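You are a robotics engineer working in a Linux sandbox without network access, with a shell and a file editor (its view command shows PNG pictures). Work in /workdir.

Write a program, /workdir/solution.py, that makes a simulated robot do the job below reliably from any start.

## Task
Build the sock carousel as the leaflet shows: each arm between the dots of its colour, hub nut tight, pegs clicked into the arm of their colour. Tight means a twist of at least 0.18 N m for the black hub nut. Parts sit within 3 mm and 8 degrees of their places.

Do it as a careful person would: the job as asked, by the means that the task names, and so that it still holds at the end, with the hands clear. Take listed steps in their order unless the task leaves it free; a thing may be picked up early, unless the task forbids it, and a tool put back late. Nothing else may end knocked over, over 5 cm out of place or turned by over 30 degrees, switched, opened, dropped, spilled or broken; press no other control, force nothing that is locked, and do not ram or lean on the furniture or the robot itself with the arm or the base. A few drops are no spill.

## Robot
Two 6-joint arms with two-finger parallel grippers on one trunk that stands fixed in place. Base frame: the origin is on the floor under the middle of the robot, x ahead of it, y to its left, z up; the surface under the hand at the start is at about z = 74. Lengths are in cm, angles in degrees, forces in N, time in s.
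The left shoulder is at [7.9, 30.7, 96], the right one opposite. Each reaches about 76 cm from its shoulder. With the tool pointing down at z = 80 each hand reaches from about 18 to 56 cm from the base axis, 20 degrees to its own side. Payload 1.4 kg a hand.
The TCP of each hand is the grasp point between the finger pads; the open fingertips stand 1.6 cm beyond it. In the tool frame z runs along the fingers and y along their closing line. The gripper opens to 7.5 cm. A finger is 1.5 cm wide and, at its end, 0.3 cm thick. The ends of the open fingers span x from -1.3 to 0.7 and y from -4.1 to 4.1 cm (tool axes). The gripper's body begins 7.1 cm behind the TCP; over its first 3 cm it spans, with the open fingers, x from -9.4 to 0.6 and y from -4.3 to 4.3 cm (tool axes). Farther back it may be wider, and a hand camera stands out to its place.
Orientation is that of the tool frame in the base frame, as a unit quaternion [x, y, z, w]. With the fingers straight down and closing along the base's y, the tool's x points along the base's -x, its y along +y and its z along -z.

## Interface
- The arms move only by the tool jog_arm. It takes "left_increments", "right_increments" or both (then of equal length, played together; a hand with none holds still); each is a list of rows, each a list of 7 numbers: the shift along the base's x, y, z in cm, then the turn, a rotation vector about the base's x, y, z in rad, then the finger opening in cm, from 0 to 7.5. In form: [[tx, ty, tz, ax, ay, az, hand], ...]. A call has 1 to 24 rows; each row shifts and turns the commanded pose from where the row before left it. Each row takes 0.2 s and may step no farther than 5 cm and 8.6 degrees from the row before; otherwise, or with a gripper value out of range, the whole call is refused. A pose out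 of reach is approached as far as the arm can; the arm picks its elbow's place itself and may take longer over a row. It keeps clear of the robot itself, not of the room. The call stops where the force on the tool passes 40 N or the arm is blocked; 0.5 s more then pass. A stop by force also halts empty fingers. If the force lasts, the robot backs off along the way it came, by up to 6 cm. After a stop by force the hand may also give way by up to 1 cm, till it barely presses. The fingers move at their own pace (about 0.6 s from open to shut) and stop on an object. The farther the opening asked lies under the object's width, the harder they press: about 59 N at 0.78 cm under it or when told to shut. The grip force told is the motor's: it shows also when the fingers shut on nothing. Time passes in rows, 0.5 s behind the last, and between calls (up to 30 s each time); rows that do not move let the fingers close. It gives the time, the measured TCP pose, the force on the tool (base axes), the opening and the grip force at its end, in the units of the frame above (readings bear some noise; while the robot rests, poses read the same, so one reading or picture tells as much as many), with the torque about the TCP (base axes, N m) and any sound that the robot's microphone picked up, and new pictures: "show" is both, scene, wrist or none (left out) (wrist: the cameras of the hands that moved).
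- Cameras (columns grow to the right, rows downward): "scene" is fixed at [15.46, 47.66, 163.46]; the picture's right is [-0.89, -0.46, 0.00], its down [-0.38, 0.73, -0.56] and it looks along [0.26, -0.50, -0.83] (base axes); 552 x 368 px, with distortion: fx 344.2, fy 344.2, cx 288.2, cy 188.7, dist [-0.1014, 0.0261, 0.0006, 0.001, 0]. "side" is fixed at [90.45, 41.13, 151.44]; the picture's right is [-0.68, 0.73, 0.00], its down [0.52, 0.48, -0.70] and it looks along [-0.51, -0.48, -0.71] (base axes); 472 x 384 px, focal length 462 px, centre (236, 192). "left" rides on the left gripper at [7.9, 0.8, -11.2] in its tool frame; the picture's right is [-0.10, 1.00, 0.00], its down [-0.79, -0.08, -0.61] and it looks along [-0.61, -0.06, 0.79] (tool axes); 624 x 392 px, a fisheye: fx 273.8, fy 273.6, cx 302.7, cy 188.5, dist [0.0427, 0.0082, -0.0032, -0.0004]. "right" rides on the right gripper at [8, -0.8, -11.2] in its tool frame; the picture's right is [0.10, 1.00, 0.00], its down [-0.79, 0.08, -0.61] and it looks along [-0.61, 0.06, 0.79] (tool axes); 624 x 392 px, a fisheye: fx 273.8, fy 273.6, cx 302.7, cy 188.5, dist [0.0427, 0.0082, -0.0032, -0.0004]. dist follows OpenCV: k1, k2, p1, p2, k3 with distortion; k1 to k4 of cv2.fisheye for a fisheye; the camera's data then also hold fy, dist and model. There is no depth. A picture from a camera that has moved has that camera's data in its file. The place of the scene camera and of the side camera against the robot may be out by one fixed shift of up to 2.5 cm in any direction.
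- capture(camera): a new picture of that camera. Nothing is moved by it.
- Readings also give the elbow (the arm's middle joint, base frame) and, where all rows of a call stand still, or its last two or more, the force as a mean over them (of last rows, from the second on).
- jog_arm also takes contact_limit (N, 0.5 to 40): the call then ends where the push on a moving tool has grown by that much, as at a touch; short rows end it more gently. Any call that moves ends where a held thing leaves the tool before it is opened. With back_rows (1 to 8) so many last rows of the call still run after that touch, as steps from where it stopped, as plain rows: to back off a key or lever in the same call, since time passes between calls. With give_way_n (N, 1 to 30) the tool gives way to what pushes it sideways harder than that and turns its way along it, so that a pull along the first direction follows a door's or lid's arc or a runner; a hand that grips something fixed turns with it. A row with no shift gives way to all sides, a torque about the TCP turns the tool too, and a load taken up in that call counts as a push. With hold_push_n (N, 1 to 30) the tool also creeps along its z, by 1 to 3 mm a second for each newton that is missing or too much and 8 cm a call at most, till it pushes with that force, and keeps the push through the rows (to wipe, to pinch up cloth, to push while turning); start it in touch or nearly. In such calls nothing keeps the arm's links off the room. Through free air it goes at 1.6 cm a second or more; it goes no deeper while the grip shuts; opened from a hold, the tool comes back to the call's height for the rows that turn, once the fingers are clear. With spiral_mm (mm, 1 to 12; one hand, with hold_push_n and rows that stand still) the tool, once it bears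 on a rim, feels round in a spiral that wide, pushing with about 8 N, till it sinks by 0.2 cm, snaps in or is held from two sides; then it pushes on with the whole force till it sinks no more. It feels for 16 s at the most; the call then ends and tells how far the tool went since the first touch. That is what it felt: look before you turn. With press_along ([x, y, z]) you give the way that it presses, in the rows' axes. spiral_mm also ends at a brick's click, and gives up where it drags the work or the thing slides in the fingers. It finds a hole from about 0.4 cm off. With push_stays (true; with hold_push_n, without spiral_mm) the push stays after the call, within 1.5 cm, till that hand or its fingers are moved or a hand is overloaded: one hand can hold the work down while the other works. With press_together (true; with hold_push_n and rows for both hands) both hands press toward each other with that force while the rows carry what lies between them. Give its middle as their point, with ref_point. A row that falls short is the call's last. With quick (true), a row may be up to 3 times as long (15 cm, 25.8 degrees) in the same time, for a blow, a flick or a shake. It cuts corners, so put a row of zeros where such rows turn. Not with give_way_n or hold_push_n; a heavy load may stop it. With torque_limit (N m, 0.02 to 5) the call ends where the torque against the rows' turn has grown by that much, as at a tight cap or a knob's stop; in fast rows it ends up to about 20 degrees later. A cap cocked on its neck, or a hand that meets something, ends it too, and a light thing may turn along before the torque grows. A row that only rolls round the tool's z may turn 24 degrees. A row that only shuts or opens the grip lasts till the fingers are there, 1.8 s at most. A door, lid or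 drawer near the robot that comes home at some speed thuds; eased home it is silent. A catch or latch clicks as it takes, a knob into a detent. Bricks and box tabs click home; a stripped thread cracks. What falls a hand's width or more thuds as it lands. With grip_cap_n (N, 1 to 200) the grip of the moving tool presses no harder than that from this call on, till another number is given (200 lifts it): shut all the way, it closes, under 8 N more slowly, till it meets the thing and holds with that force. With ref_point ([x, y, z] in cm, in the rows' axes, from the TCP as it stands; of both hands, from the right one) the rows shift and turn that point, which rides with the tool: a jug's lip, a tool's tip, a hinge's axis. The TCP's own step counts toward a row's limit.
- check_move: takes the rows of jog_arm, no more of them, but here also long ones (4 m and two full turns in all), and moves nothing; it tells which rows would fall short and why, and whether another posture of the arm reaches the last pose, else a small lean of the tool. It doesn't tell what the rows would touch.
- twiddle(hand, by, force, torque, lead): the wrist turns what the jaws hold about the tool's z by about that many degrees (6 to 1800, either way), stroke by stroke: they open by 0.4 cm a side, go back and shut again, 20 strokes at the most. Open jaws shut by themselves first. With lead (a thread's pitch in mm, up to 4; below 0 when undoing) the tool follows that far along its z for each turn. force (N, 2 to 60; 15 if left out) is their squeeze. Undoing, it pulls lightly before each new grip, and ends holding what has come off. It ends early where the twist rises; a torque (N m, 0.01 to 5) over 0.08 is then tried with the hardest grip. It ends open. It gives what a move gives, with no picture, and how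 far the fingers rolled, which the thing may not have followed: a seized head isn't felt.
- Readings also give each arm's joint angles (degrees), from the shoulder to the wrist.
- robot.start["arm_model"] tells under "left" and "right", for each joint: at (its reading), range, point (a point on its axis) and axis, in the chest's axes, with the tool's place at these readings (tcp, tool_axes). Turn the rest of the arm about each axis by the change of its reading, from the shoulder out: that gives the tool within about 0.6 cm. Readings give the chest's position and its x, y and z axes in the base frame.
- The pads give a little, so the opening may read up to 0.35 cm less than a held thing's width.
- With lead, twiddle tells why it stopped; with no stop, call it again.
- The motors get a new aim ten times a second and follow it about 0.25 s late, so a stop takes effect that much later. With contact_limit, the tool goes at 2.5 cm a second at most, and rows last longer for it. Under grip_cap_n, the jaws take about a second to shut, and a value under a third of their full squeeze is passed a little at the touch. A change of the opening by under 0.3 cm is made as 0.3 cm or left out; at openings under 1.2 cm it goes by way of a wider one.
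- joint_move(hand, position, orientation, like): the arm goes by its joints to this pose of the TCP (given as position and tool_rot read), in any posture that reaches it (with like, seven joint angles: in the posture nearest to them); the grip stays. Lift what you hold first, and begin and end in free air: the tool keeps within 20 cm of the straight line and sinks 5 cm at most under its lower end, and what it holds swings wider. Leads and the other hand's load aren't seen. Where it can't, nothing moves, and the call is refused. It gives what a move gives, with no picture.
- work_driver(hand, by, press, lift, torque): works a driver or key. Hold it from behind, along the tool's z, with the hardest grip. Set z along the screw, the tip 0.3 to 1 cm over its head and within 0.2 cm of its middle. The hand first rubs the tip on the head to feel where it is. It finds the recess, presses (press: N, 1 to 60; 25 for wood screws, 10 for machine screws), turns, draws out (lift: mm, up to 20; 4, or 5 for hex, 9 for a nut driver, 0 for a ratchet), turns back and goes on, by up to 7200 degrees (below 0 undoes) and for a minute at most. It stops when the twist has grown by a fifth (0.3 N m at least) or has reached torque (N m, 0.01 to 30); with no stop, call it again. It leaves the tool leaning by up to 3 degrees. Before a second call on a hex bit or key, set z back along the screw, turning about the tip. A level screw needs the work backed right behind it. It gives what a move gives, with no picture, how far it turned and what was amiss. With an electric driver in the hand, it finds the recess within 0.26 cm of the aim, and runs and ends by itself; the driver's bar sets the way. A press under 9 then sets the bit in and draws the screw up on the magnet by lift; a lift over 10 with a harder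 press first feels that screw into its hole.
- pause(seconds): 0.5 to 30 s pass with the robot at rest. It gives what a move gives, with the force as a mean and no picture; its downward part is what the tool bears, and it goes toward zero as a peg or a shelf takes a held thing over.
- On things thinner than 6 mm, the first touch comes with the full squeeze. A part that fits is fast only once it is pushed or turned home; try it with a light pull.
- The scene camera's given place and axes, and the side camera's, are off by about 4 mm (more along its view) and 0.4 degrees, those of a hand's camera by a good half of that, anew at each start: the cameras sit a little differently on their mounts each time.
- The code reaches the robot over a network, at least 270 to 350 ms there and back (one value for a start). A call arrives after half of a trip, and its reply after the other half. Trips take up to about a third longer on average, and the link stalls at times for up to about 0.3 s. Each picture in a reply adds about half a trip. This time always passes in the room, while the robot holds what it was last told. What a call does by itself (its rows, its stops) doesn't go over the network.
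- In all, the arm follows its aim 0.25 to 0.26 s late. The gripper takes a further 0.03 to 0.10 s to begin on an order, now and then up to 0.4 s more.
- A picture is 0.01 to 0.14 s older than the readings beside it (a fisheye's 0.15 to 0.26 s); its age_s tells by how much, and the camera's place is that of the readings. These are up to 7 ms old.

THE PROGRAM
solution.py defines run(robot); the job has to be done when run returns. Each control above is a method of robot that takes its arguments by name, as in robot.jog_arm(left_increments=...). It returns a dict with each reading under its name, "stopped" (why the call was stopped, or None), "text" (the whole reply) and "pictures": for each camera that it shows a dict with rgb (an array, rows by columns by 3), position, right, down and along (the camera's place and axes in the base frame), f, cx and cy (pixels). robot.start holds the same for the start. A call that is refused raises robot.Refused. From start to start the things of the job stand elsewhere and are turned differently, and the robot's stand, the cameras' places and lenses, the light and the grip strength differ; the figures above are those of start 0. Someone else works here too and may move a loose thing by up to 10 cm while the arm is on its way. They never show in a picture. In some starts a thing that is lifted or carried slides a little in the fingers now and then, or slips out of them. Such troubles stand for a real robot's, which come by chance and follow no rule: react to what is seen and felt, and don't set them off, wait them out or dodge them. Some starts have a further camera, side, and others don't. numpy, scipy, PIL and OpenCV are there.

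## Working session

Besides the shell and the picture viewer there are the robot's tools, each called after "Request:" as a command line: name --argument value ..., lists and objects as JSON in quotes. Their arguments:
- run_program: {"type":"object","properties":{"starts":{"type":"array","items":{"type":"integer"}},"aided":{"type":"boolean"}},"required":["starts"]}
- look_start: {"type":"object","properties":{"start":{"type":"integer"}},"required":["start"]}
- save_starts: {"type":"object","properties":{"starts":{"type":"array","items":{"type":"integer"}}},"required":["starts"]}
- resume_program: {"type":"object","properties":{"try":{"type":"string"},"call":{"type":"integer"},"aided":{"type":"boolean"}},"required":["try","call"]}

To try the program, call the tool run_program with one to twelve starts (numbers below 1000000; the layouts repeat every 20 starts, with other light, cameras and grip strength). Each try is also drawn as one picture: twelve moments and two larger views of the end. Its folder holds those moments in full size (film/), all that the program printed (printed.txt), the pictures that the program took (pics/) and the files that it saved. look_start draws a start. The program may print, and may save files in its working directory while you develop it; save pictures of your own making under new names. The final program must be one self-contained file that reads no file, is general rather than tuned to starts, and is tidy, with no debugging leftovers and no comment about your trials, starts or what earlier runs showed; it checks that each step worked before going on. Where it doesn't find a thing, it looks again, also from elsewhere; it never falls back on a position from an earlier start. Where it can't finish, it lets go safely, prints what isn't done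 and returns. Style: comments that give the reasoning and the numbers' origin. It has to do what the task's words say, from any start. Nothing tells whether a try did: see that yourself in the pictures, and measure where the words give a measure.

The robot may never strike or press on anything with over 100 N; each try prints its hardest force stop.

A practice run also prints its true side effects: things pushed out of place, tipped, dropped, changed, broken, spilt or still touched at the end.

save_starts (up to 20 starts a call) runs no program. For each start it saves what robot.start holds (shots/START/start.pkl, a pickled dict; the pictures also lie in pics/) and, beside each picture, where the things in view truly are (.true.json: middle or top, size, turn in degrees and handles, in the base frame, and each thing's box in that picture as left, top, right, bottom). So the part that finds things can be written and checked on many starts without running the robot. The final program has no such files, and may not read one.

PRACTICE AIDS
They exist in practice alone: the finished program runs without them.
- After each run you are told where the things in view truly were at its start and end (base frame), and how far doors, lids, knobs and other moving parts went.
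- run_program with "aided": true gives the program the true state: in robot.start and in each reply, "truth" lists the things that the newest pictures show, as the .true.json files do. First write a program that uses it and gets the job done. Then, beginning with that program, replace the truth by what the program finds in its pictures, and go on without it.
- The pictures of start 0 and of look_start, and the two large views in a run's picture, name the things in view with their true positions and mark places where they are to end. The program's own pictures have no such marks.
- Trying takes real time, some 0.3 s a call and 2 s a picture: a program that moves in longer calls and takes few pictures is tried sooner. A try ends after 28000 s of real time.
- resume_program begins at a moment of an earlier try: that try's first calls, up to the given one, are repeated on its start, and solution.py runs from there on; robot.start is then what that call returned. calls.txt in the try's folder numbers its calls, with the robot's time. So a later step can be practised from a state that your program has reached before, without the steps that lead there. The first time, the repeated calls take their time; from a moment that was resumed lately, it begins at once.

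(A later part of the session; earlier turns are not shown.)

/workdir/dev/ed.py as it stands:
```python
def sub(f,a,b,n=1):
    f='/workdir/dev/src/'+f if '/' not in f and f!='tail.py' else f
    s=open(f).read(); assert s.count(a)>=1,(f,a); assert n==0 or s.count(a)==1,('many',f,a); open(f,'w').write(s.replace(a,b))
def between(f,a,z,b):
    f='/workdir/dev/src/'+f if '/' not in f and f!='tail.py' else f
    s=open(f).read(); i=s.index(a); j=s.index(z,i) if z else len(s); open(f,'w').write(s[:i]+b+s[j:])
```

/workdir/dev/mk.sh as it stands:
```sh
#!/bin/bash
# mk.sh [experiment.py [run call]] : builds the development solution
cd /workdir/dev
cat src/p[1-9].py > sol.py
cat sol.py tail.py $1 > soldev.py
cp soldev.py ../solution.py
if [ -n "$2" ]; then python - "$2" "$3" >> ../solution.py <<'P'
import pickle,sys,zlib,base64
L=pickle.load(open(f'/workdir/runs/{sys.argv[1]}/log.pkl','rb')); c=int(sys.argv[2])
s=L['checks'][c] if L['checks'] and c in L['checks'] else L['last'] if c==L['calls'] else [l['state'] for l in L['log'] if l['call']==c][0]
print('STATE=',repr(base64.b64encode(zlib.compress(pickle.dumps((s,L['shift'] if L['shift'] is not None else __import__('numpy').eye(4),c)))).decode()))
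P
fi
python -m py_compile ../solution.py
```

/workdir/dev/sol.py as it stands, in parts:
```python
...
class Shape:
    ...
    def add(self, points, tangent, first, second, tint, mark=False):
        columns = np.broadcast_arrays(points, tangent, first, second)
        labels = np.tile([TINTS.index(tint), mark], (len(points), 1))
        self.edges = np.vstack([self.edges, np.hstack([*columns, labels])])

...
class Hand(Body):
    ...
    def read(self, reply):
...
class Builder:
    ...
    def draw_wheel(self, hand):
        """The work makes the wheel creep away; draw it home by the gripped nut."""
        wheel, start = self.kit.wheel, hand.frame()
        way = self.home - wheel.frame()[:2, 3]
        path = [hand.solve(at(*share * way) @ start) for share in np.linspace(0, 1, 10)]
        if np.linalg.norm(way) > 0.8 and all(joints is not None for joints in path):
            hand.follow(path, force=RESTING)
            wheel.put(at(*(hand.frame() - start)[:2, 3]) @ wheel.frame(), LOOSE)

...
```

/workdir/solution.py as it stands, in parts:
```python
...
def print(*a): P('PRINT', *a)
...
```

```bash
cd /workdir/dev; cat src/p3.py src/p4.py
```

```text
# ------------------------------------------------------------------------- vision

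# Convex pieces of a shut finger and of the gripper's body, in the tool frame.
FINGER_END = [(0.75, 0, 1.75), (0.75, 0.3, 1.75), (-1, 0, 1.75), (-1, 0.3, 1.75),
              (0.7, 0.8, -1), (-4.6, 0, -4.1)]
FINGER_ROOT = [(0.75, 0, 1.75), (0.7, 0.8, -1), (0.7, 2.5, -4.8), (0.9, 2.5, -6.6),
               (0.9, 0, -6.6), (-4.6, 0, -4.1), (-4.6, 2.5, -4.8), (-6, 0, -6.6), (-6, 2.5, -6.6)]
PALM = list(itertools.product((0.7, -9), (-5, -2.5, 0, 2.5, 5), (-6.1, -13)))
PADS = np.array([0.0, 0.0, 1.0])  # the middle of the finger pads
SHADED = 6.3  # from this height up, a held peg is black in the gripper's shadow
EDGE_ERROR = 0.6  # px; generous, since neighbouring edge points err alike


def sample(image, pixels):
    pixels = pixels.astype(np.float32)
    return cv2.remap(image, pixels[..., 0], pixels[..., 1], cv2.INTER_LINEAR,
                     borderMode=cv2.BORDER_REPLICATE)


class Outline:
    """The edge points of some bodies that a view should show."""

    def __init__(self, view, bodies, scene):
        eye = view.frame()[:3, 3]
        self.owner = np.repeat(range(len(bodies)), [len(body.shape.edges) for body in bodies])
        edges = np.vstack([body.shape.edges for body in bodies])
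        self.local, self.tint = edges[:, :3], edges[:, 12].astype(int)
        frames = np.array([body.frame() for body in bodies])[self.owner]
        turned = edges[:, :12].reshape(-1, 4, 3) @ frames[:, :3, :3].transpose(0, 2, 1)
        self.points, tangent = turned[:, 0] + frames[:, :3, 3], turned[:, 1]
        first, second = turned[:, 2], turned[:, 3]
        self.pixels = view.project(self.points)
        across = (view.project(self.points + 0.01 * tangent) - self.pixels)[:, ::-1] * [1, -1]
        out = np.where(edges[:, 13:] > 0, second, first + second)
        out = view.project(self.points + 0.01 * out) - self.pixels
        self.normals = across / np.linalg.norm(across, axis=1)[:, None]
        self.normals *= np.sign((out * across).sum(1))[:, None]

        sight = eye - self.points
        outline = (first * sight).sum(1) * (second * sight).sum(1) < 0
        near = np.linalg.norm(sight, axis=1) < 48  # farther off, a part is under 8 px wide
        mark = edges[:, 13] > 0
        # A held arm's far hole and a held peg's top show in the narrow gap between the fingers.
        held = np.array([body is view.hand.held for body in bodies])[self.owner]
        self.tint[held & (self.local[:, 2] > SHADED)] = TINTS.index("dark")
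        margin = np.where(held & (mark | (np.abs(self.normals[:, 1]) > 0.9)), 1, 5)
        self.keep((outline | mark) & near & view.shows(self.pixels, margin))
        self.keep(self.unhidden(eye, bodies, scene))

    def keep(self, chosen):
        for name in ("owner", "local", "tint", "points", "pixels", "normals"):
            setattr(self, name, getattr(self, name)[chosen])

    def unhidden(self, eye, bodies, scene):
        """Which points have nothing before them, and nothing of their tint behind."""
        boxes = Boxes(scene)
        depth = np.linalg.norm(self.points - eye, axis=1)[:, None]
        hits = boxes.hits(eye, (self.points - eye) / depth, 0.15)
        other = np.array([[a is not b for b in scene] for a in bodies])
        alike = np.array([[b.tint == tint or {b.tint, tint} in LOOKALIKES for b in scene]
                          for tint in TINTS])
        before = (hits < depth - 0.45) & (boxes.middles[:, 2] > MAT)
        behind = np.isfinite(hits) & alike[self.tint][:, boxes.owners]
        foreign = other[self.owner][:, boxes.owners]
        return ~((before | behind) & foreign | (hits < depth - 1.5) & boxes.screens).any(1)


class View:
    """A picture by a hand's camera. The hand's frame is one of the things fitted."""

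    def __init__(self, picture, hand, masked=True):
        self.hand = hand
        self.focal = np.array([picture["f"], picture["fy"]])
        self.centre = np.array([picture["cx"], picture["cy"]])
        self.distortion = picture["dist"]
        rgb = np.asarray(picture["rgb"], np.float32) / 255
        self.size = np.array(rgb.shape[1::-1])
        self.light = rgb ** 2.2  # blur mixes light, not pixel values
        self.free = self.free_pixels(masked)
        self.maps = self.tint_maps(rgb)
        self.expected, self.confirmed = {}, {}

    def frame(self):
        return self.hand.frame() @ self.hand.mount

    def project(self, points):
        x, y, z = np.moveaxis(carry(inverse(self.frame()), points), -1, 0)
        radius = np.hypot(x, y) + 1e-9
        angle = np.arctan2(radius, z)
        bent = angle * np.polyval([*self.distortion[::-1], 1], np.minimum(angle, 1.5) ** 2)
        return np.stack([x, y], -1) * (bent / radius)[..., None] * self.focal + self.centre

    def free_pixels(self, masked):
        """How far each pixel is from the gripper and from the lens's dark corners."""
        free = np.zeros(self.size[::-1], np.uint8)
        cv2.circle(free, self.centre.round().astype(int), 290, 1, -1)
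        free[[0, -1]] = 0
        pieces = [PALM] + [(np.array(piece) + [0, self.hand.width / 2, 0]) * [1, side, 1]
                           for piece in (FINGER_END, FINGER_ROOT) for side in (1, -1)]
        for piece in pieces if masked else []:
            pixels = self.project(carry(self.hand.frame(), piece)).round().astype(np.int32)
            cv2.fillConvexPoly(free, cv2.convexHull(pixels), 0)
        return cv2.distanceTransform(free, cv2.DIST_L2, 5)

    def shows(self, pixels, margin=5):
        spot = np.clip(pixels.round(), 0, self.size - 1).astype(int)
        return self.free[spot[..., 1], spot[..., 0]] > margin

    def tint_maps(self, rgb):
        """For each tint, a map that steps down by about 1 where a thing of that tint ends."""
        # Mat, table and wheel are grey and fill most of the view, which gives the cast.
        usable = rgb[(self.free > 5) & (rgb.max(-1) < 0.96)][::7] + 0.01
        rgb = rgb / np.median(usable / usable.mean(1, keepdims=True), 0)
        hue, saturation, _ = cv2.split(cv2.cvtColor(rgb, cv2.COLOR_RGB2HSV))
        vivid = np.clip((saturation - 0.1) / 0.25, 0, 1)  # glare leaves tops as pale as 0.25
        maps = [vivid * np.clip(1.5 - np.abs(wrapped(hue - middle)) / width, 0, 1)
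                for middle, width in HUES.values()]
        return np.array(maps + [np.log(rgb.min(-1) + 0.04), -1.5 * np.log(rgb.mean(-1) + 0.04)])

    def tinted(self, tints, pixels, maps=None):
        """Each row of pixels, looked up in the map of its tint."""
        maps = self.maps if maps is None else maps
        pixels = np.clip(pixels, 0, self.size - 1)
        pixels[..., 1] += np.asarray(tints)[:, None] * self.size[1]
        return sample(maps.reshape(-1, self.size[0]), pixels)

    def find_edges(self, outline, reaches):
        """How far out along its normal each point's edge lies, and whether there is one."""
        def along(offsets):
            return outline.pixels[:, None] + offsets[..., None] * outline.normals[:, None]

        offsets = np.arange(-reaches.max() - 2, reaches.max() + 2.1, 0.5)
        profile = self.tinted(outline.tint, along(offsets))
        steps = (profile[:, :-8] + profile[:, 1:-7] - profile[:, 7:-1] - profile[:, 8:]) / 2
        offsets = offsets[4:-4]
        far = np.abs(offsets) / reaches[:, None]
        steps = np.where(far <= 1, np.minimum(steps, 0.6) + 0.2 * steps, 0)
        best = np.argmax(steps * (1 - 0.3 * far ** 2), 1)
        found, offset = steps[np.arange(len(best)), best] > 0.33, offsets[best]
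        # The share of the inner colour across the blur places the edge within a pixel.
        window = np.linspace(-2.5, 2.5, 11)
        for _ in range(2):
            profile = sample(self.light, along(offset[:, None] + window))
            profile = profile - profile[:, -1:]
            share = (profile * profile[:, :1]).sum(-1)
            share /= share[:, :1] + 1e-9
            offset = offset + np.clip(share.sum(1) / 2 - 2.75, -1.5, 1.5)
        return offset, found

    def best_move(self, bodies, scene, moves, weights):
        """That one of the moves (frames) which best takes the bodies onto their edges."""
        outline = Outline(self, bodies, scene)
        outline.keep(slice(None, None, 1 + len(outline.points) // 150))
        if not len(outline.points):
            return at()
        moved = outline.points @ moves[:, :3, :3].transpose(0, 2, 1) + moves[:, None, :3, 3]
        pixels = self.project(moved.transpose(1, 0, 2))
        blurred = np.array([cv2.GaussianBlur(layer, None, 2) for layer in self.maps])
        inner, outer = (self.tinted(outline.tint, pixels + side * outline.normals[:, None], blurred)
                        for side in (-3, 3))
        # A point that goes out of sight counts for half as much as one that finds its edge.
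        score = np.where(self.shows(pixels, 1), np.clip(inner - outer, 0, 0.7), 0.3).sum(0)
        return moves[np.argmax(score * weights)]

    def align(self, bodies, scene):
        """Shift the hand sideways to where the outlines best meet the picture."""
        shifts = np.array(list(itertools.product(np.arange(-2.4, 2.5, 0.3), repeat=2)))
        move = self.best_move(bodies, scene, np.array([at(*shift) for shift in shifts]),
                              1 - 0.02 * (shifts ** 2).sum(1))
        self.hand.put(inverse(move) @ self.hand.frame(), self.hand.spread)

    def fit(self, bodies, scene, reaches=(10, 6, 3, 2), steady=()):
        """Move the hand and the bodies, each within its slack, onto the picture's edges.
        These are sought within each of the reaches in turn; those of steady just nearby."""
        for reach in reaches:
            outline = Outline(self, bodies, scene)
            for i, body in enumerate(bodies):
                self.expected[body], self.confirmed[body] = (outline.owner == i).sum(), 0
            if not len(outline.points):
                return
            limits = np.array([min(reach, 3) if body in steady else reach for body in bodies])
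            offset, found = self.find_edges(outline, limits[outline.owner])
            outline.pixels = outline.pixels + offset[:, None] * outline.normals
            outline.keep(found)
            for _ in range(3):
                misses = self.improve(outline, bodies, reach / 5)
            for owner in outline.owner[np.abs(misses) < 1]:
                self.confirmed[bodies[owner]] += 1

    def improve(self, outline, bodies, softness):
        """One Gauss-Newton step; edges that miss by over softness count little."""
        movable = list(dict.fromkeys(link for body in [self.hand, *bodies]
                                     for link in body.lineage() if link.spread.any()))
        frames = np.array([body.frame() for body in bodies])[outline.owner]
        points = (frames[:, :3, :3] @ outline.local[..., None])[..., 0] + frames[:, :3, 3]
        probes = self.project(points[:, None] + 0.01 * np.eye(4)[:, 1:])
        probes = ((probes - outline.pixels[:, None]) * outline.normals[:, None]).sum(-1)
        misses, slope = probes[:, 0], (probes[:, 1:] - probes[:, :1]) / 0.01
        columns = []
        for link in movable:
            frame = link.frame()
            moment = np.radians(np.cross(points - frame[:3, 3], slope))
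            effect = np.hstack([slope @ frame[:3, :3], moment @ frame[:3, :3]]) @ link.spread
            # The camera rides on the hand, so the hand's move shifts all but what it holds.
            rides = np.array([link in body.lineage() for body in bodies], float)
            columns.append(effect * (rides[outline.owner, None] - (link is self.hand)))
        matrix = np.hstack(columns)
        weighted = matrix.T / (1 + (misses / softness) ** 2) / max(EDGE_ERROR, softness) ** 2
        offsets = np.concatenate([link.offset for link in movable])
        offsets -= np.linalg.solve(weighted @ matrix + np.eye(len(offsets)),
                                   weighted @ misses + offsets)
        for link, offset in zip(movable, offsets.reshape(-1, 6)):
            link.offset = offset
        return misses

    def count(self, *bodies):
        """How many edge points of these bodies the last fit looked for."""
        return sum(self.expected.get(body, 0) for body in bodies)

    def support(self, *bodies):
        """The share of them that it found."""
        return sum(self.confirmed.get(body, 0) for body in bodies) / max(self.count(*bodies), 1)

    def merit(self, body):
        """The edge points of a body that were found, less those that were missed."""
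        return 2 * self.confirmed[body] - self.expected[body]

    def search(self, probes, height, yaws, cell, area, hidden=None):
        """Slide a pattern over a level plane; gives its best frame and score.

        probes lists (tint, points, weight): the score sums weight times the mean of the
        tint's map at the points. area is a frame with half a length and width about it.
        """
        middle, half_x, half_y = area
        radius = math.ceil(max(np.linalg.norm(p, axis=1).max() for _, p, _ in probes) / cell)
        xs, ys = (np.arange(-half - radius * cell, half + radius * cell, cell)
                  for half in (half_x, half_y))
        grid = np.stack(np.meshgrid(xs, ys, height, indexing="ij"), -1)[:, :, 0]
        pixels = self.project(carry(middle, grid))
        seen = self.shows(pixels)
        if hidden is not None:
            seen &= sample(hidden, pixels) == 0
        layers = {}
        for tint in {tint for tint, _, _ in probes}:
            layer = sample(self.maps[TINTS.index(tint)], pixels)
            layers[tint] = np.where(seen, layer, np.median(layer))
        best = at(), -np.inf
        for yaw in yaws:
            score = 0
            for tint, points, weight in probes:
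                kernel = np.zeros((2 * radius + 1,) * 2, np.float32)
                cells = (carry(turn(2, yaw), points) / cell).round().astype(int) + radius
                np.add.at(kernel, (cells[:, 0], cells[:, 1]), weight / len(points))
                score = score + cv2.filter2D(layers[tint], -1, kernel)
            score = score[radius:-radius, radius:-radius]
            i, j = np.unravel_index(np.argmax(score), score.shape)
            if score[i, j] > best[1]:
                best = middle @ at(xs[i + radius], ys[j + radius], 0, yaw), score[i, j]
        return best


def ring(radius):
    return radius * spokes(np.arange(0, 360, 5))


def border(length, width):
    corners = rectangle(length, width)
    return np.vstack([np.linspace(a, b, math.ceil(np.linalg.norm(b - a) / 0.3), endpoint=False)
                      for a, b in zip(corners, np.roll(corners, -1, 0))])


class Kit:
    """The model of the board, the wheel and the parts, and the searches that fill it."""

    def __init__(self):
        self.wheel = Body("wheel", "white", wheel_shape())
        self.board = Body("board", "mat", board_shape())
        self.racks = [Body("rack", "wood", rack_shape()) for _ in RACKS]
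        for rack, (x, y) in zip(self.racks, RACKS):
            rack.put(at(x, y), slack((0.05, 0.05, 0), (0, 0, 0.3)), self.board)
        self.arms = {colour: Body("arm", colour, arm_shape(colour)) for colour in BEARINGS}
        self.pegs = [Body("peg", colour, peg_shape(colour)) for colour in 2 * list(BEARINGS)]
        self.nut = Body("nut", "dark", nut_shape())
        self.known = []  # the bodies whose places are known

    def learn(self, *bodies):
        self.known += [body for body in bodies if body not in self.known]

    def forget(self, body):
        self.known = [other for other in self.known if other is not body]

    def on_board(self, margin=8.0):
        """The area to search for a part: the board and the table just round it."""
        return self.board.frame(), 14.6 + margin, 38.7 + margin

    def keep_fit(self, view):
        """What lies loose and was seen well is next expected where it lies now."""
        for body in self.known:
            if body.parent is None and body.spread.any():
                if view.support(body) > 0.3 and view.confirmed[body] > len(body.shape.edges) / 12:
                    body.put(body.local(), body.spread)
                body.offset = np.zeros(6)

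    def find_base(self, view):
        """Find the wheel and the board afresh, and the hand with them. The board as first
        seen fixes the frame for both hands."""
        hand, wheel, board = view.hand, self.wheel, self.board
        before = [body.frame() for body in (hand, wheel, board)]
        found = self.find_wheel(view) and self.find_board(view)
        if found and board in self.known:
            shift = before[2] @ inverse(board.frame())
            before = [shift @ body.frame() for body in (hand, wheel, board)]
        elif found:
            before = [body.frame() for body in (hand, wheel, board)]
            self.learn(wheel, board, *self.racks)
        for body, frame, spread in zip((hand, wheel, board), before, (WANDER, LOOSE, FIXED)):
            body.put(frame, spread)
        return found

    def find_wheel(self, view):
        wheel, hand = self.wheel, view.hand
        rim = [("white", ring(13.3), 1), ("white", ring(11.2), -0.5), ("white", ring(15.4), -0.5)]
        dots = [(colour, carry(turn(2, bearing), np.vstack([ring(0.5) + [RIM_PIN, side, 0]
                                                            for side in (1.62, -1.62)])), 1)
                for colour, bearing in BEARINGS.items()]
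        scene = [wheel] + [body for body in self.known if body.lineage()[-1] in (wheel, hand)]
        # The hand's true tilt is up to 6 degrees off its reading, which warps the rim.
        believed, guesses = hand.frame(), []
        for twist in itertools.product([0], [0], (-2, 0, 2), (-4, 0, 4), (-4, 0, 4), [0]):
            hand.put(nudged(believed, twist), FIXED)
            guesses.append((*view.search(rim, RIM_TOP, [0], 0.5, (at(45, 0, MAT), 20, 28)),
                            hand.frame()))
        for found, _, guess in sorted(guesses, key=lambda entry: -entry[1])[:4]:
            hand.put(guess, FIXED)
            found, _ = view.search(dots, RIM_TOP, range(0, 360, 4), 0.4, (found, 1.3, 1.3))
            wheel.put(found, FIXED)
            hand.put(guess, slack((2, 2, 2), (5, 5, 5)))
            view.fit([wheel], scene, (16, 12, 8, 5, 3, 2))
            if view.count(wheel) > 80 and view.support(wheel) > 0.65:
                return True
        return False

    def find_board(self, view):
        """The mat is dark on a light table. Its racks are on the side away from the robot."""
        mat = [("dark", border(27.6, 75.6), 1), ("dark", border(31.2, 79.2), -1)]
        middle = at(*self.wheel.frame()[:3, 3])
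        found, _ = view.search(mat, 0, range(-90, 90, 3), 0.6, (middle, 11, 11))
        self.board.put(found, ROUGH)
        bodies = [self.wheel, self.board, *self.racks]
        view.fit(bodies, bodies + [body for body in self.known if body.parent])
        return view.support(self.board) > 0.5

    def read_racks(self, view, side):
        """Each side's two racks hold one peg of each colour; match colours to holes."""
        pegs = self.pegs[:6] if side < 0 else self.pegs[6:]
        holes = [(rack, at(0, y, RACKED_FOOT)) for rack in self.racks
                 if rack.anchor[1, 3] * side > 0 for y in (-RACK_PITCH, 0, RACK_PITCH)]
        axis = np.outer(np.linspace(2.5, 6.8, 12), UP)
        shares = []
        for rack, hole in holes:
            pixels = view.project(carry(rack.frame() @ hole, axis))
            shares.append([(sample(view.maps[TINTS.index(peg.tint)], pixels[None])
                            * view.shows(pixels)).mean() for peg in pegs])
        for i, j in zip(*linear_sum_assignment(shares, maximize=True)):
            if shares[i][j] > 0.6 and pegs[j] not in self.known:
                pegs[j].put(holes[i][1], RACKED, holes[i][0])
                self.learn(pegs[j])

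    def covered(self, view, tints):
        """The pixels that show known parts of these tints."""
        mask = np.zeros(view.size[::-1], np.uint8)
        signs = np.array(list(itertools.product((1, -1), repeat=3)))
        for body in self.known:
            if body.tint in tints:
                for box, half in zip(body.frame() @ body.shape.boxes, body.shape.halves):
                    pixels = view.project(carry(box, signs * (half + 0.3)))
                    cv2.fillConvexPoly(mask, cv2.convexHull(pixels.round().astype(np.int32)), 1)
        return mask

    def try_place(self, view, part, frame):
        """Take a place that a search gave only if the part's outline fits there."""
        others = Boxes([body for body in self.known if body is not self.board])
        propped = others.distance(carry(frame, part.shape.edges[:, :3])).min() == 0
        part.put(at(z=RIM_TOP * propped) @ frame, PROPPED if propped else ROUGH)
        view.fit([part], self.known + [part], (6, 4, 3, 2))
        part.put(part.frame(), PROPPED if propped else LOOSE)
        self.learn(part)
        self.refit(view, part)
        if view.count(part) < 12 or view.support(part) < (0.4 if part is self.nut else 0.5):
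            self.forget(part)
        return part in self.known

    def refit(self, view, part):
        """Look for a better fit than the nearest one. An arm's long edges fit anywhere along
        its length, and a held part can slide down, or swing between the pads."""
        shares = np.linspace(-1, 1, 91)
        if part.kind == "arm":
            self.try_moves(view, part, [at(*7 * share * part.frame()[:3, 0]) for share in shares])
        if part.parent is view.hand:
            # Each end of a peg gives four points. One end can show a slide; a swing takes both.
            pads = view.hand.frame() @ at(*PADS)
            self.try_moves(view, part, [at(z=-1.5 * abs(share)) for share in shares], gain=3)
            self.try_moves(view, part, [pads @ turn(1, 22 * share) @ inverse(pads)
                                        for share in shares], gain=6)
            part.put(part.local(), part.spread, part.parent)

    def try_moves(self, view, part, moves, gain=-np.inf):
        """Make the best of a range of moves, but only if clearly more of the part's outline
        fits there, with at least this gain in edge points. The middle move is no move."""
        anchor, offset, frame = part.anchor, part.offset, part.frame()
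        merit, confirmed = view.merit(part), view.confirmed[part]
        weights = 1 - 0.2 * np.abs(np.linspace(-1, 1, len(moves)))
        move = view.best_move([part], self.known, np.array(moves), weights)
        part.put(part.local() @ inverse(frame) @ move @ frame, part.spread, part.parent)
        view.fit([part], self.known, (3, 2))
        if (view.merit(part) < max(merit, 0) + 0.1 * view.count(part) + 2
                or view.confirmed[part] < confirmed + gain):
            part.anchor, part.offset = anchor, offset
            view.fit([part], self.known, (2,))

    def find_arm(self, view, arm):
        bar = [(arm.tint, border(11.4, 0.6), 1), (arm.tint, border(13.8, 3.4), -1)]
        hidden = self.covered(view, (arm.tint, "wood"))
        found, score = view.search(bar, 0.8, range(0, 180, 5), 0.3, self.on_board(), hidden)
        return score > 0.45 and self.try_place(view, arm, found)

    def find_parts(self, view):
        """Search a fitted view for all parts whose places are not known."""
        for side in (1, -1):
            self.read_racks(view, side)
        for arm in self.arms.values():
            if arm not in self.known:
                self.find_arm(view, arm)
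        if self.nut not in self.known:
            self.find_nut(view)

    def find_nut(self, view):
        """Its body hardly stands out from the mat, but its bore is the blackest spot."""
        bore = [("dark", ring(0.25), 1), ("dark", ring(1.1), -0.6), ("dark", ring(3.8), -0.4)]
        bore += [(tint, ring(0.9), -6) for tint in BEARINGS]  # not a hole in a coloured part
        found, score = view.search(bore, NUT_HEIGHT, [0], 0.15, self.on_board(4))
        return score > 1.05 and self.try_place(view, self.nut, found)
```

```bash
cd /workdir/dev; cat src/p5.py src/p6.py
```

```text
# ------------------------------------------------------------------------- motion

# How far each joint trails its aim, going up and going down, from friction (measured).
LAG_UP = np.array([0.45, 1.35, 1.0, 1.9, 0.85, 0.65])
LAG_DOWN = np.array([0.45, 1.6, 1.1, 1.05, 0.85, 0.65])
STIFFNESS = np.array([80, 80, 80, 10, 10, 10])  # N m per radian (measured)
RUN_UP = 2.5  # the length of a settling stroke
RESTING = 3  # N: a light push, so that a hand on the wheel does not lift it
BENT = 38  # with the elbow straighter than this, the arm hardly steers outward


def gripper_balls(opening):
    """Balls (x, y, z, radius) that fill the gripper, its camera and its wrist."""
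    balls = []
    # Slices of a finger: z, thickness, and x at its back; its front is at x = 0.8.
    for z, thick, back in ((1.4, 0.3, -0.8), (0.2, 0.45, -1.6), (-1.3, 0.7, -2.6),
                           (-2.8, 1.25, -3.6), (-4.6, 2.0, -4.7)):
        for x in np.linspace(0.8 - thick / 2, back + thick / 2, 3):
            balls += [(x, side * (opening + thick) / 2, z, thick / 2) for side in (1, -1)]
    balls += itertools.product((-0.5, -3, -6, -8.3), (-3.8, -1.3, 1.3, 3.8), (-7.3, -10), [1.2])
    balls += [(8.8, y, -12.4, 2.0) for y in (-0.8, 0.8)]  # the hands mirror each other
    balls += [(x, 0, -12.6, 1.2) for x in (2, 4, 6)] + [(-4.4, 0, z, 4.0) for z in (-14, -19)]
    return np.array(balls)


def body_balls(body):
    """Balls along the longest side of a part's boxes, in the part's own frame."""
    balls = []
    for box, half in zip(body.shape.boxes, body.shape.halves):
        radius, longest = np.sort(half)[1], np.argmax(half)
        span = half[longest] - radius
        for along in np.linspace(-span, span, 1 + math.ceil(span / 0.7)):
            balls.append((*carry(box, along * np.eye(3)[longest]), min(radius, 1.5)))
    return np.array(balls)


class Hand(Body):
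    """One arm. As a body, it is the tool's true frame as far as that is known."""

    def __init__(self, robot, name):
        super().__init__(name + " hand", "dark", Shape())
        self.robot, self.name = robot, name
        self.side = 1 if name == "left" else -1
        self.root = at(*(np.round(robot.start["chest position"]) + [6, 30 * self.side, 0]))
        # The true frame is that of the read joints plus six angle errors, then shifted.
        self.errors = np.zeros(9)
        self.doubt = np.diag([2.0] + [3.0] * 5 + [1.5] * 3) ** 2
        self.snapped = self.jolted = False
        self.read(robot.start)
        self.aim, self.opening = self.reading, min(self.width, 7.5)
        self.joints_seen, self.lag = self.joints, np.zeros(6)
        self.held, self.parked = None, False
        self.find_mount(robot.start["pictures"][name])

    def find_mount(self, picture):
        """The camera sits some millimetres off its stated place on the hand. Where the
        fingers show in its picture tells by how much."""
        camera = at(*picture["position"])
        axes = np.transpose([picture["right"], picture["down"], picture["along"]])
        camera[:3, :3] = Rotation.from_matrix(axes).as_matrix()
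        self.mount = inverse(self.reading) @ camera
        fingers = Body("fingers", "dark", fingers_shape(self.width))
        fingers.put(at(), slack((0.3, 0.3, 0.3)), self)
        view = View(picture, self, masked=False)
        view.fit([fingers], [fingers], (20, 14, 10, 6, 3, 2))
        if view.support(fingers) > 0.5:
            self.mount = inverse(fingers.local()) @ self.mount

    def read(self, reply):
        self.reply = reply
        self.snapped |= "heard: snap" in reply.get("text", "")
        self.reading = at(*reply[self.name + "_position"])
        self.reading[:3, :3] = Rotation.from_quat(reply[self.name + "_tool_rot"]).as_matrix()
        self.joints = joints_for(inverse(self.root) @ self.reading)
        self.width = reply[self.name + "_grip_width"]
        self.put(self.frame_at(self.joints), FIXED)

    def frame_at(self, joints):
        return at(*self.errors[6:]) @ self.root @ tool_at(joints + self.errors[:6])

    def solve(self, frame):
        """The joint readings that put the tool at a true frame; None if there are none."""
        joints = joints_for(inverse(at(*self.errors[6:]) @ self.root) @ frame)
        if joints is None:
            return None
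        joints = joints - self.errors[:6]
        return joints if (LOWEST < joints).all() and (joints < HIGHEST).all() else None

    def reach(self, frame):
        joints = self.solve(frame)
        if joints is None:
            raise Trouble(f"the {self} cannot reach its aim")
        return joints

    def calibrate(self):
        """Explain the frame that a picture gave by the errors (a Kalman filter step).
        The errors change with posture, by about a degree across the board."""
        seen, before = self.frame(), self.errors
        moved = min(np.abs(self.joints - self.joints_seen).max(), 80)
        self.doubt += np.diag([0.15 + 0.012 * moved] * 6 + [0.03 + 0.003 * moved] * 3) ** 2
        for _ in range(4):
            effect = np.hstack([jacobian(self.joints + self.errors[:6]), np.eye(6, 3)])
            expected = effect @ self.doubt @ effect.T + 1e-4 * np.eye(6)
            gain = self.doubt @ effect.T @ inverse(expected)
            miss = gap(self.frame_at(self.joints), seen)
            self.errors = before + gain @ (miss + effect @ (self.errors - before))
        self.doubt = (np.eye(9) - gain @ effect) @ self.doubt
        self.joints_seen = self.joints
        self.put(self.frame_at(self.joints), FIXED)

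    def picture(self):
        self.put(self.frame_at(self.joints), WANDER)
        return View(self.robot.capture(camera=self.name)["pictures"][self.name], self)

    def aimed_joints(self):
        return joints_for(inverse(self.root) @ self.aim)

    def send(self, path):
        """Aim at these joint angles, one row each."""
        rows = []
        for joints in path:
            goal = self.root @ tool_at(joints)
            step = gap(self.aim, goal)
            count = max(1, math.ceil(np.linalg.norm(step[:3]) / 4.8),
                        math.ceil(np.linalg.norm(step[3:]) / 8.4))  # a row's limits
            shift = np.round(step[:3] / count, 2)  # the robot rounds likewise
            row = [*shift, *np.radians(step[3:] / count), self.opening]
            rows += count * [[float(number) for number in row]]
            goal[:3, 3] = self.aim[:3, 3] + count * shift
            self.aim = goal
        for first in range(0, len(rows), 24):
            self.command(self.robot.jog_arm, **{self.name + "_increments": rows[first:first + 24]})

    def command(self, control, **arguments):
        try:
            self.read(control(**arguments))
            stop = self.reply["stopped"]
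        except self.robot.Refused as refusal:
            stop = str(refusal)
        if stop:
            self.aim, self.lag, self.jolted = self.reading, np.zeros(6), True
            raise Trouble(f"the {self} was stopped: {stop}")

    def follow(self, path, force=0):
        """Move through these joint angles, each aim leading by the friction's lag."""
        aims, last = [], self.joints
        for joints in path:
            step, last = joints - last, joints
            self.lag = np.where(step > 0.1, LAG_UP, np.where(step < -0.1, -LAG_DOWN, self.lag))
            aims.append(joints + self.lag + self.push_offset(force, joints))
        self.send(aims + 2 * aims[-1:])  # it takes that long to come to rest

    def relax(self):
        """Aim at where the arm is, so that it neither pushes nor springs when it lets go."""
        self.lag = np.zeros(6)
        self.send([self.joints])

    def set_opening(self, opening):
        self.opening = opening
        self.send([self.aimed_joints()] * 2)

    def let_go(self, opening):
        self.relax()
        self.set_opening(opening)
        self.held = None

    def rise(self, height):
        path = self.climb(self.frame(), self.frame()[2, 3] + height)
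        if path is None:
            raise Trouble(f"the {self} cannot rise")
        self.follow(path[1:])

    def reset_aim(self):
        """Make the robot's aim the one that is kept here. Only for a hand in free air."""
        orientation = Rotation.from_matrix(self.aim[:3, :3]).as_quat()
        self.command(self.robot.joint_move, hand=self.name, position=self.aim[:3, 3].tolist(),
                     orientation=orientation.tolist(), like=self.reply[self.name + "_joint angles"])
        self.jolted = False

    def balls(self):
        balls = gripper_balls(self.width)
        if self.held:
            part = body_balls(self.held)
            part[:, :3] = carry(self.held.local(), part[:, :3])
            balls = np.vstack([balls, part])
        return balls

    def raised(self, frame, height):
        """The joints for a frame lifted to a height. The reach shrinks with height, so
        the tool leans outward as far as it must."""
        lifted = at(z=height - frame[2, 3]) @ frame
        out = lifted[:3, 3] - self.root[:3, 3]
        axis = np.cross(out, UP) / np.linalg.norm(out[:2])
        for lean in range(0, 41, 2):
            joints = self.solve(nudged(lifted, np.r_[0, 0, 0, lean * axis]))
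            if joints is not None and (joints[2] > BENT or height <= frame[2, 3]):
                return joints
        return None

    def climb(self, frame, height):
        """The path straight up from a frame to a height; None if it is out of reach."""
        count = max(math.ceil((height - frame[2, 3]) / 1.5), 0)
        path = [self.raised(frame, z) for z in np.linspace(frame[2, 3], height, count + 1)]
        return None if any(joints is None for joints in path) else path

    def sweep(self, start, end, pace=3.5):
        """A path on which all joints turn evenly; pace is in cm a row."""
        step = gap(self.frame_at(start), self.frame_at(end))
        length = max(np.linalg.norm(step[:3]), np.linalg.norm(step[3:]) / 2)
        count = math.ceil(length / pace) + 2
        share = np.linspace(0, 1, count + 1)[1:]
        share -= 0.6 * np.sin(2 * np.pi * share) / (2 * np.pi)  # a gentle start and end
        return list(start + np.outer(share, end - start))

    def stroke(self, goal, way, bias):
        """Come down on a frame so that friction holds each joint back by a known amount:
        all first back off against their way, then creep along it."""
        line = [self.reach(at(z=z) @ goal) for z in np.linspace(RUN_UP, 0, 9)]
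        lag = np.where(way > 0, LAG_UP, -LAG_DOWN)
        back = line[0] - lag - way + bias
        self.lag = lag + bias
        self.send([(self.aimed_joints() + back) / 2, back, back, line[0] + bias]
                  + [joints + self.lag for joints in line + line[-1:]])
        return line[-1] - self.joints

    def descent(self, depth):
        """The aims that go on straight down from the present aim."""
        frame, aimed = self.frame(), self.aimed_joints()
        depths = np.linspace(0, depth, 2 + int(abs(depth) / 0.3))[1:]
        return [aimed + self.reach(at(z=-down) @ frame) - self.joints for down in depths]

    def wiggle(self):
        """Aims that rock the tool about the vertical while it circles by some millimetres.
        Friction swallows about half of both."""
        aimed, steer = self.aimed_joints(), inverse(jacobian(self.joints + self.errors[:6]))
        phases = np.linspace(0, 2 * np.pi, 17)[1:-1]
        return [aimed + steer @ [0.45 * np.sin(phase), 0.45 * np.sin(2 * phase), 0,
                                 0, 0, 2.5 * np.sin(3 * phase)] for phase in phases] + [aimed]

    def push_offset(self, force, joints):
        """By how much the aim must lie beyond the joints for a plain downward force."""
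        levers = np.degrees(jacobian(joints + self.errors[:6])[2]) / 100
        return np.degrees(-force * levers / STIFFNESS)


# ------------------------------------------------------------------------ the job

class Kind:
    """How a kind of part is handled. Heights are over the part's own origin."""

    def __init__(self, tips, top, opening, widths, spots, marks, gripped, in_hand):
        self.tips = tips  # how low the fingertips go
        self.hover = top - tips + 0.6  # from the grasp up to where the fingers are clear
        self.opening, self.widths = opening, widths  # to come with; read when it is held
        self.spots = spots  # where along its x it can be gripped
        self.marks = np.array(marks, float)  # the points that have to meet their places
        # Its slack as the fingers shut, and from one picture to the next while it is held.
        self.gripped, self.in_hand = gripped, in_hand

    def grasp(self, yaw, lean, spot=0):
        """The tool's frame. The pads' middle lies 0.7 from their end."""
        low = 0.7 * math.cos(math.radians(lean)) + 0.75 * abs(math.sin(math.radians(lean)))
        return at(spot, 0, self.tips + low) @ pointing(yaw, lean) @ at(*-PADS)


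KINDS = {
    "arm": Kind(0.3, COLLAR_TOP, 2.8, (1.0, 1.6), (0, 4.4, -4.4), [(HOLE, 0, 0), (-HOLE, 0, 0)],
                ((0.25, 0.25, 0.02), (1, 2, 2)), ((0.1, 0.1, 0.03), (0.7, 1, 1))),
    "peg": Kind(3.9, 7.2, 3.0, (0.8, 1.4), (0,), [(0, 0, 0)],
                ((0.05, 0.1, 0.02), (1, 0.7, 0.5)), ((0.04, 0.05, 0.15), (0.7, 0.3, 0.3))),
    "nut": Kind(0.65, NUT_HEIGHT, 5.4, (2.8, 3.6), (0,), [(0, 0, 0)],
                ((0.25, 0.25, 0.02), (0, 0, 0)), ((0.1, 0.1, 0.03), (0, 0, 0))),
}

# The share of its outline that has to fit in a close view. An arm fits by 0.6 with a socket
# taken for a pin hole, and the black nut by little more where it truly is.
PROOF = {"arm": 0.72, "peg": 0.5, "nut": 0.38}

# Places to look from, 21 over the board: x, y towards the hand's side, yaw and lean.
LOOKOUTS = [(-10, 23, 0, 4), (-6, 27, 0, 25), (-14, 8, 0, 0), (-6, 5, -10, 20),
            (-14, 36, 15, 0), (-2, 38, 10, 20), (-18, 22, 0, -5), (0, 18, -20, 28)]
HOPELESS = 1000  # the cost of a part that is not found, or that no hand can take


def strain(joints):
    """A cost for postures near the joints' limits, where the arm steers worst."""
    excess = [60 - joints[2], abs(joints[3]) - 65, abs(joints[4]) - 45, abs(joints[5]) - 85]
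    return (np.maximum(excess, 0) ** 2).sum() / 25


class Builder:
    def __init__(self, robot):
        self.robot, self.kit = robot, Kit()
        self.hands = [Hand(robot, "right"), Hand(robot, "left")]
        self.fitted = []
        self.origin = None  # where the part in hand was taken from
        self.home = None  # where the wheel is kept
        self.crooked = {}  # latched pegs not yet seen in line, with the grips left for each
        self.idling = []  # the twists read while the nut ran free
        self.surveyed = self.tight = False

    # -- getting about

    def clearance(self, frames, balls, ignore=()):
        """The least room between balls on the tool, at any of these frames, and the scene."""
        points = np.vstack([carry(frame, balls[:, :3]) for frame in frames])
        kit = self.kit
        bodies = [b for b in kit.known if b not in ignore and b.lineage()[-1] not in self.hands]
        room = Boxes(bodies).distance(points) if bodies else np.full(len(points), np.inf)
        if kit.board in kit.known:
            # The leaflet stands 4 cm or more beyond the board and leans away from it.
            x, _, z = carry(inverse(kit.board.frame()), points).T
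            room = np.minimum(room, 18.0 + 0.2 * z - x)
        return (room - np.tile(balls[:, 3], len(frames))).min()

    def route(self, hand, start, goal, balls):
        """Up, across and down, as low as is safe: a part that slips out falls least."""
        best, floor = (-np.inf, None), max(start[2, 3], goal[2, 3])
        for height in floor + np.arange(0, 16, 1.5):
            up, down = hand.climb(start, height), hand.climb(goal, height)
            if up is None or down is None:
                continue
            across = hand.sweep(up[-1], down[-1], pace=1.2)
            room = self.clearance([hand.frame_at(joints) for joints in across], balls)
            if room > best[0]:
                across = hand.sweep(up[-1], down[-1])
                best = room, up[1:] + up[-1:] + across + down[::-1]
            if room > 2.0:  # the arm may stray or sag by over a centimetre on its way
                break
        return best

    def travel(self, hand, goal):
        for other in self.hands:
            if other is not hand:
                self.park(other)
        room, path = self.route(hand, hand.frame(), goal, hand.balls())
        if room < 0.5:
            raise Trouble(f"no clear way for the {hand}")
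        hand.parked = False
        hand.follow(path)

    def park(self, hand):
        """Out of the other hand's way, and clear of the work."""
        if hand.parked:
            return
        goal = at(25, 44 * hand.side, MAT + 21) @ pointing(25 * hand.side, 0)
        room, path = self.route(hand, hand.frame(), goal, hand.balls())
        if room < 0.5:
            raise Trouble(f"no clear way for the {hand}")
        hand.follow(path)
        hand.parked = True

    # -- looking

    def look(self, hand):
        """Take a picture, and correct the hand's frame and the model by it."""
        kit, view = self.kit, hand.picture()
        standing = [body for body in kit.known if body is not hand.held]
        view.align(standing, kit.known)
        view.fit(kit.known, kit.known, steady=[b for b in kit.known if b.parent is hand])
        # The wheel may have been moved, so it has to fit as well as the rest does.
        on_wheel = [body for body in standing if kit.wheel in body.lineage()]
        groups = on_wheel, [body for body in standing if body not in on_wheel]
        if view.support(*standing) < 0.45 or any(
                view.count(*group) > 60 and view.support(*group) < 0.3 for group in groups):
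            hand.put(hand.frame_at(hand.joints), FIXED)
            raise Lost(hand)
        kit.keep_fit(view)
        hand.calibrate()
        for part in kit.known:
            loose = part.parent is None and view.count(part) > 20 and view.support(part) < 0.9
            if loose or part.parent is hand:
                kit.refit(view, part)
        return view

    def locate(self, hand):
        """Let a hand find the wheel and the board, from one place after another."""
        kit, side = self.kit, hand.side
        if not hand.held:
            hand.opening = 7.5
        for x, y, yaw, lean in ((33, 6, -10, 15), (30, 14, 0, 8), (32, -2, -25, 22),
                                (28, 2, -20, 0), (32, 20, -25, 22)):
            self.travel(hand, at(x, y * side, MAT + 24) @ pointing(yaw * side, lean))
            view = hand.picture()
            if kit.find_base(view):
                view.fit(kit.known, kit.known)
                kit.keep_fit(view)
                hand.calibrate()
                kit.find_parts(view)
                return
        raise Trouble(f"the {hand}'s camera does not find the wheel and the board")

    def scout(self, part):
        """Look over the board, first where a part last was, till it is found."""
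        kit, lookouts = self.kit, []
        for hand, (x, y, yaw, lean) in itertools.product(self.hands, LOOKOUTS):
            frame = kit.board.frame() @ at(x, y * hand.side, 21)
            frame = at(*frame[:3, 3]) @ pointing(yaw * hand.side, lean)
            if hand.solve(frame) is not None:
                lookouts.append((hand, frame))
        lookouts.sort(key=lambda entry: np.linalg.norm((entry[1] - part.frame())[:2, 3]))
        while part not in kit.known:
            if not lookouts:
                raise Trouble(f"the {part} is not to be found")
            hand, frame = lookouts.pop(0)
            hand.opening = 7.5
            self.travel(hand, frame)
            kit.find_parts(self.look(hand))

    def survey(self):
        """Find all parts. Each hand looks at its own end of the board, from two places."""
        for hand in self.hands:
            self.locate(hand)
            for x, y, yaw, lean in LOOKOUTS[:2]:
                frame = self.kit.board.frame() @ at(x, y * hand.side, 21)
                self.travel(hand, at(*frame[:3, 3]) @ pointing(yaw * hand.side, lean))
                self.kit.find_parts(self.look(hand))
        # Beyond x = 45 the wheel's far sockets are at the end of the reach, so it is wanted
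        # nearer, by at most half of the 5 cm that a thing may move.
        self.home = self.kit.wheel.frame()[:2, 3]
        self.home[0] -= np.clip(self.home[0] - 45, 0, 2.5)
        self.surveyed = True

    # -- planning

    def grasps(self, part):
        """Ways to have a part in hand: (hand, the tool's frame on the part, cost)."""
        if part.parent in self.hands:
            yield part.parent, inverse(part.local()), 0
            return
        kind = KINDS[part.kind]
        yaws = range(0, 360, 30) if part.kind == "nut" else (0, 180)
        for hand, yaw, lean, spot in itertools.product(self.hands, yaws, range(-15, 51, 5),
                                                       kind.spots):
            grasp = kind.grasp(yaw, lean, spot)
            ends = [hand.solve(at(z=z) @ part.frame() @ grasp) for z in (0, kind.hover + RUN_UP)]
            if all(joints is not None for joints in ends):
                awkward = abs(lean - 5) + max(lean - 35, 0) + 10 * abs(spot)
                yield hand, grasp, awkward + max(map(strain, ends))

    def plan(self, part, goals):
        """The cheapest (cost, hand, grasp, goal) that takes a part to one of the goals."""
        balls = gripper_balls(KINDS[part.kind].opening)
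        options = []
        for (hand, grasp, cost), goal in itertools.product(self.grasps(part), goals):
            ends = [hand.solve(at(z=z) @ goal @ grasp) for z in (0, 2 + RUN_UP)]
            if all(joints is not None for joints in ends):
                twist = 0.05 * (abs(ends[0][4]) + abs(ends[0][5]))
                options.append((cost + max(map(strain, ends)) + twist, hand, grasp, goal))
        best = None
        for cost, hand, grasp, goal in sorted(options, key=lambda option: option[0]):
            if best and cost > best[0]:
                break
            sites = [goal] if hand.held else [part.frame(), goal]
            frames = [at(z=z) @ site @ grasp for site in sites for z in (0.8, 3)]
            room = self.clearance(frames, balls, [part])
            cost += 25 * max(1.1 - room, 0)
            if room > 0.25 and (not best or cost < best[0]):
                best = cost, hand, grasp, goal
        return best

    def cost(self, part, goals):
        plan = self.plan(part, goals) if part in self.kit.known else None
        return plan[0] if plan else HOPELESS
```

```bash
cd /workdir/dev; python - <<'P'
from ed import *
sub('p7.py','''        """The work makes the wheel creep away; draw it home by the gripped nut."""
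''','''        """The work makes the wheel creep away; draw it home by the gripped nut. The hand
        trails by about a centimetre at that, so a shorter way is not worth a pull."""
''')
sub('p7.py','if np.linalg.norm(way) > 0.8 and','if np.linalg.norm(way) > 1.3 and')
P
./mk.sh; awk 'length>100{print FILENAME": "FNR}' sol.py; python -m pyflakes sol.py 2>&1 | head; grep -n -i -E "start [0-9]|trial|run [0-9]|debug|open\(|pickle|truth" sol.py; python - <<'P'
import re,ast
src=open('/workdir/dev/sol.py').read()
t=ast.parse(src)
names=set()
for n in ast.walk(t):
    if isinstance(n,(ast.FunctionDef,ast.ClassDef)): names.add(n.name)
for n in t.body:
    if isinstance(n,ast.Assign):
        for x in ast.walk(n):
            if isinstance(x,ast.Name) and isinstance(x.ctx,ast.Store): names.add(x.id)
for n in sorted(names):
    if len(re.findall(r'\b'+n+r'\b',src))<2: print('unused',n)
P
cp sol.py final_c.py; rm -rf src_c; cp -r src src_c; cp sol.py ../solution.py; tail -3 ../solution.py
```

```text
python3.13: No module named pyflakes
unused __str__
    if not builder.tight:
        undone.append("the nut is not tight")
    print("Not done: " + ", ".join(undone) if undone else "The carousel is built.")
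```

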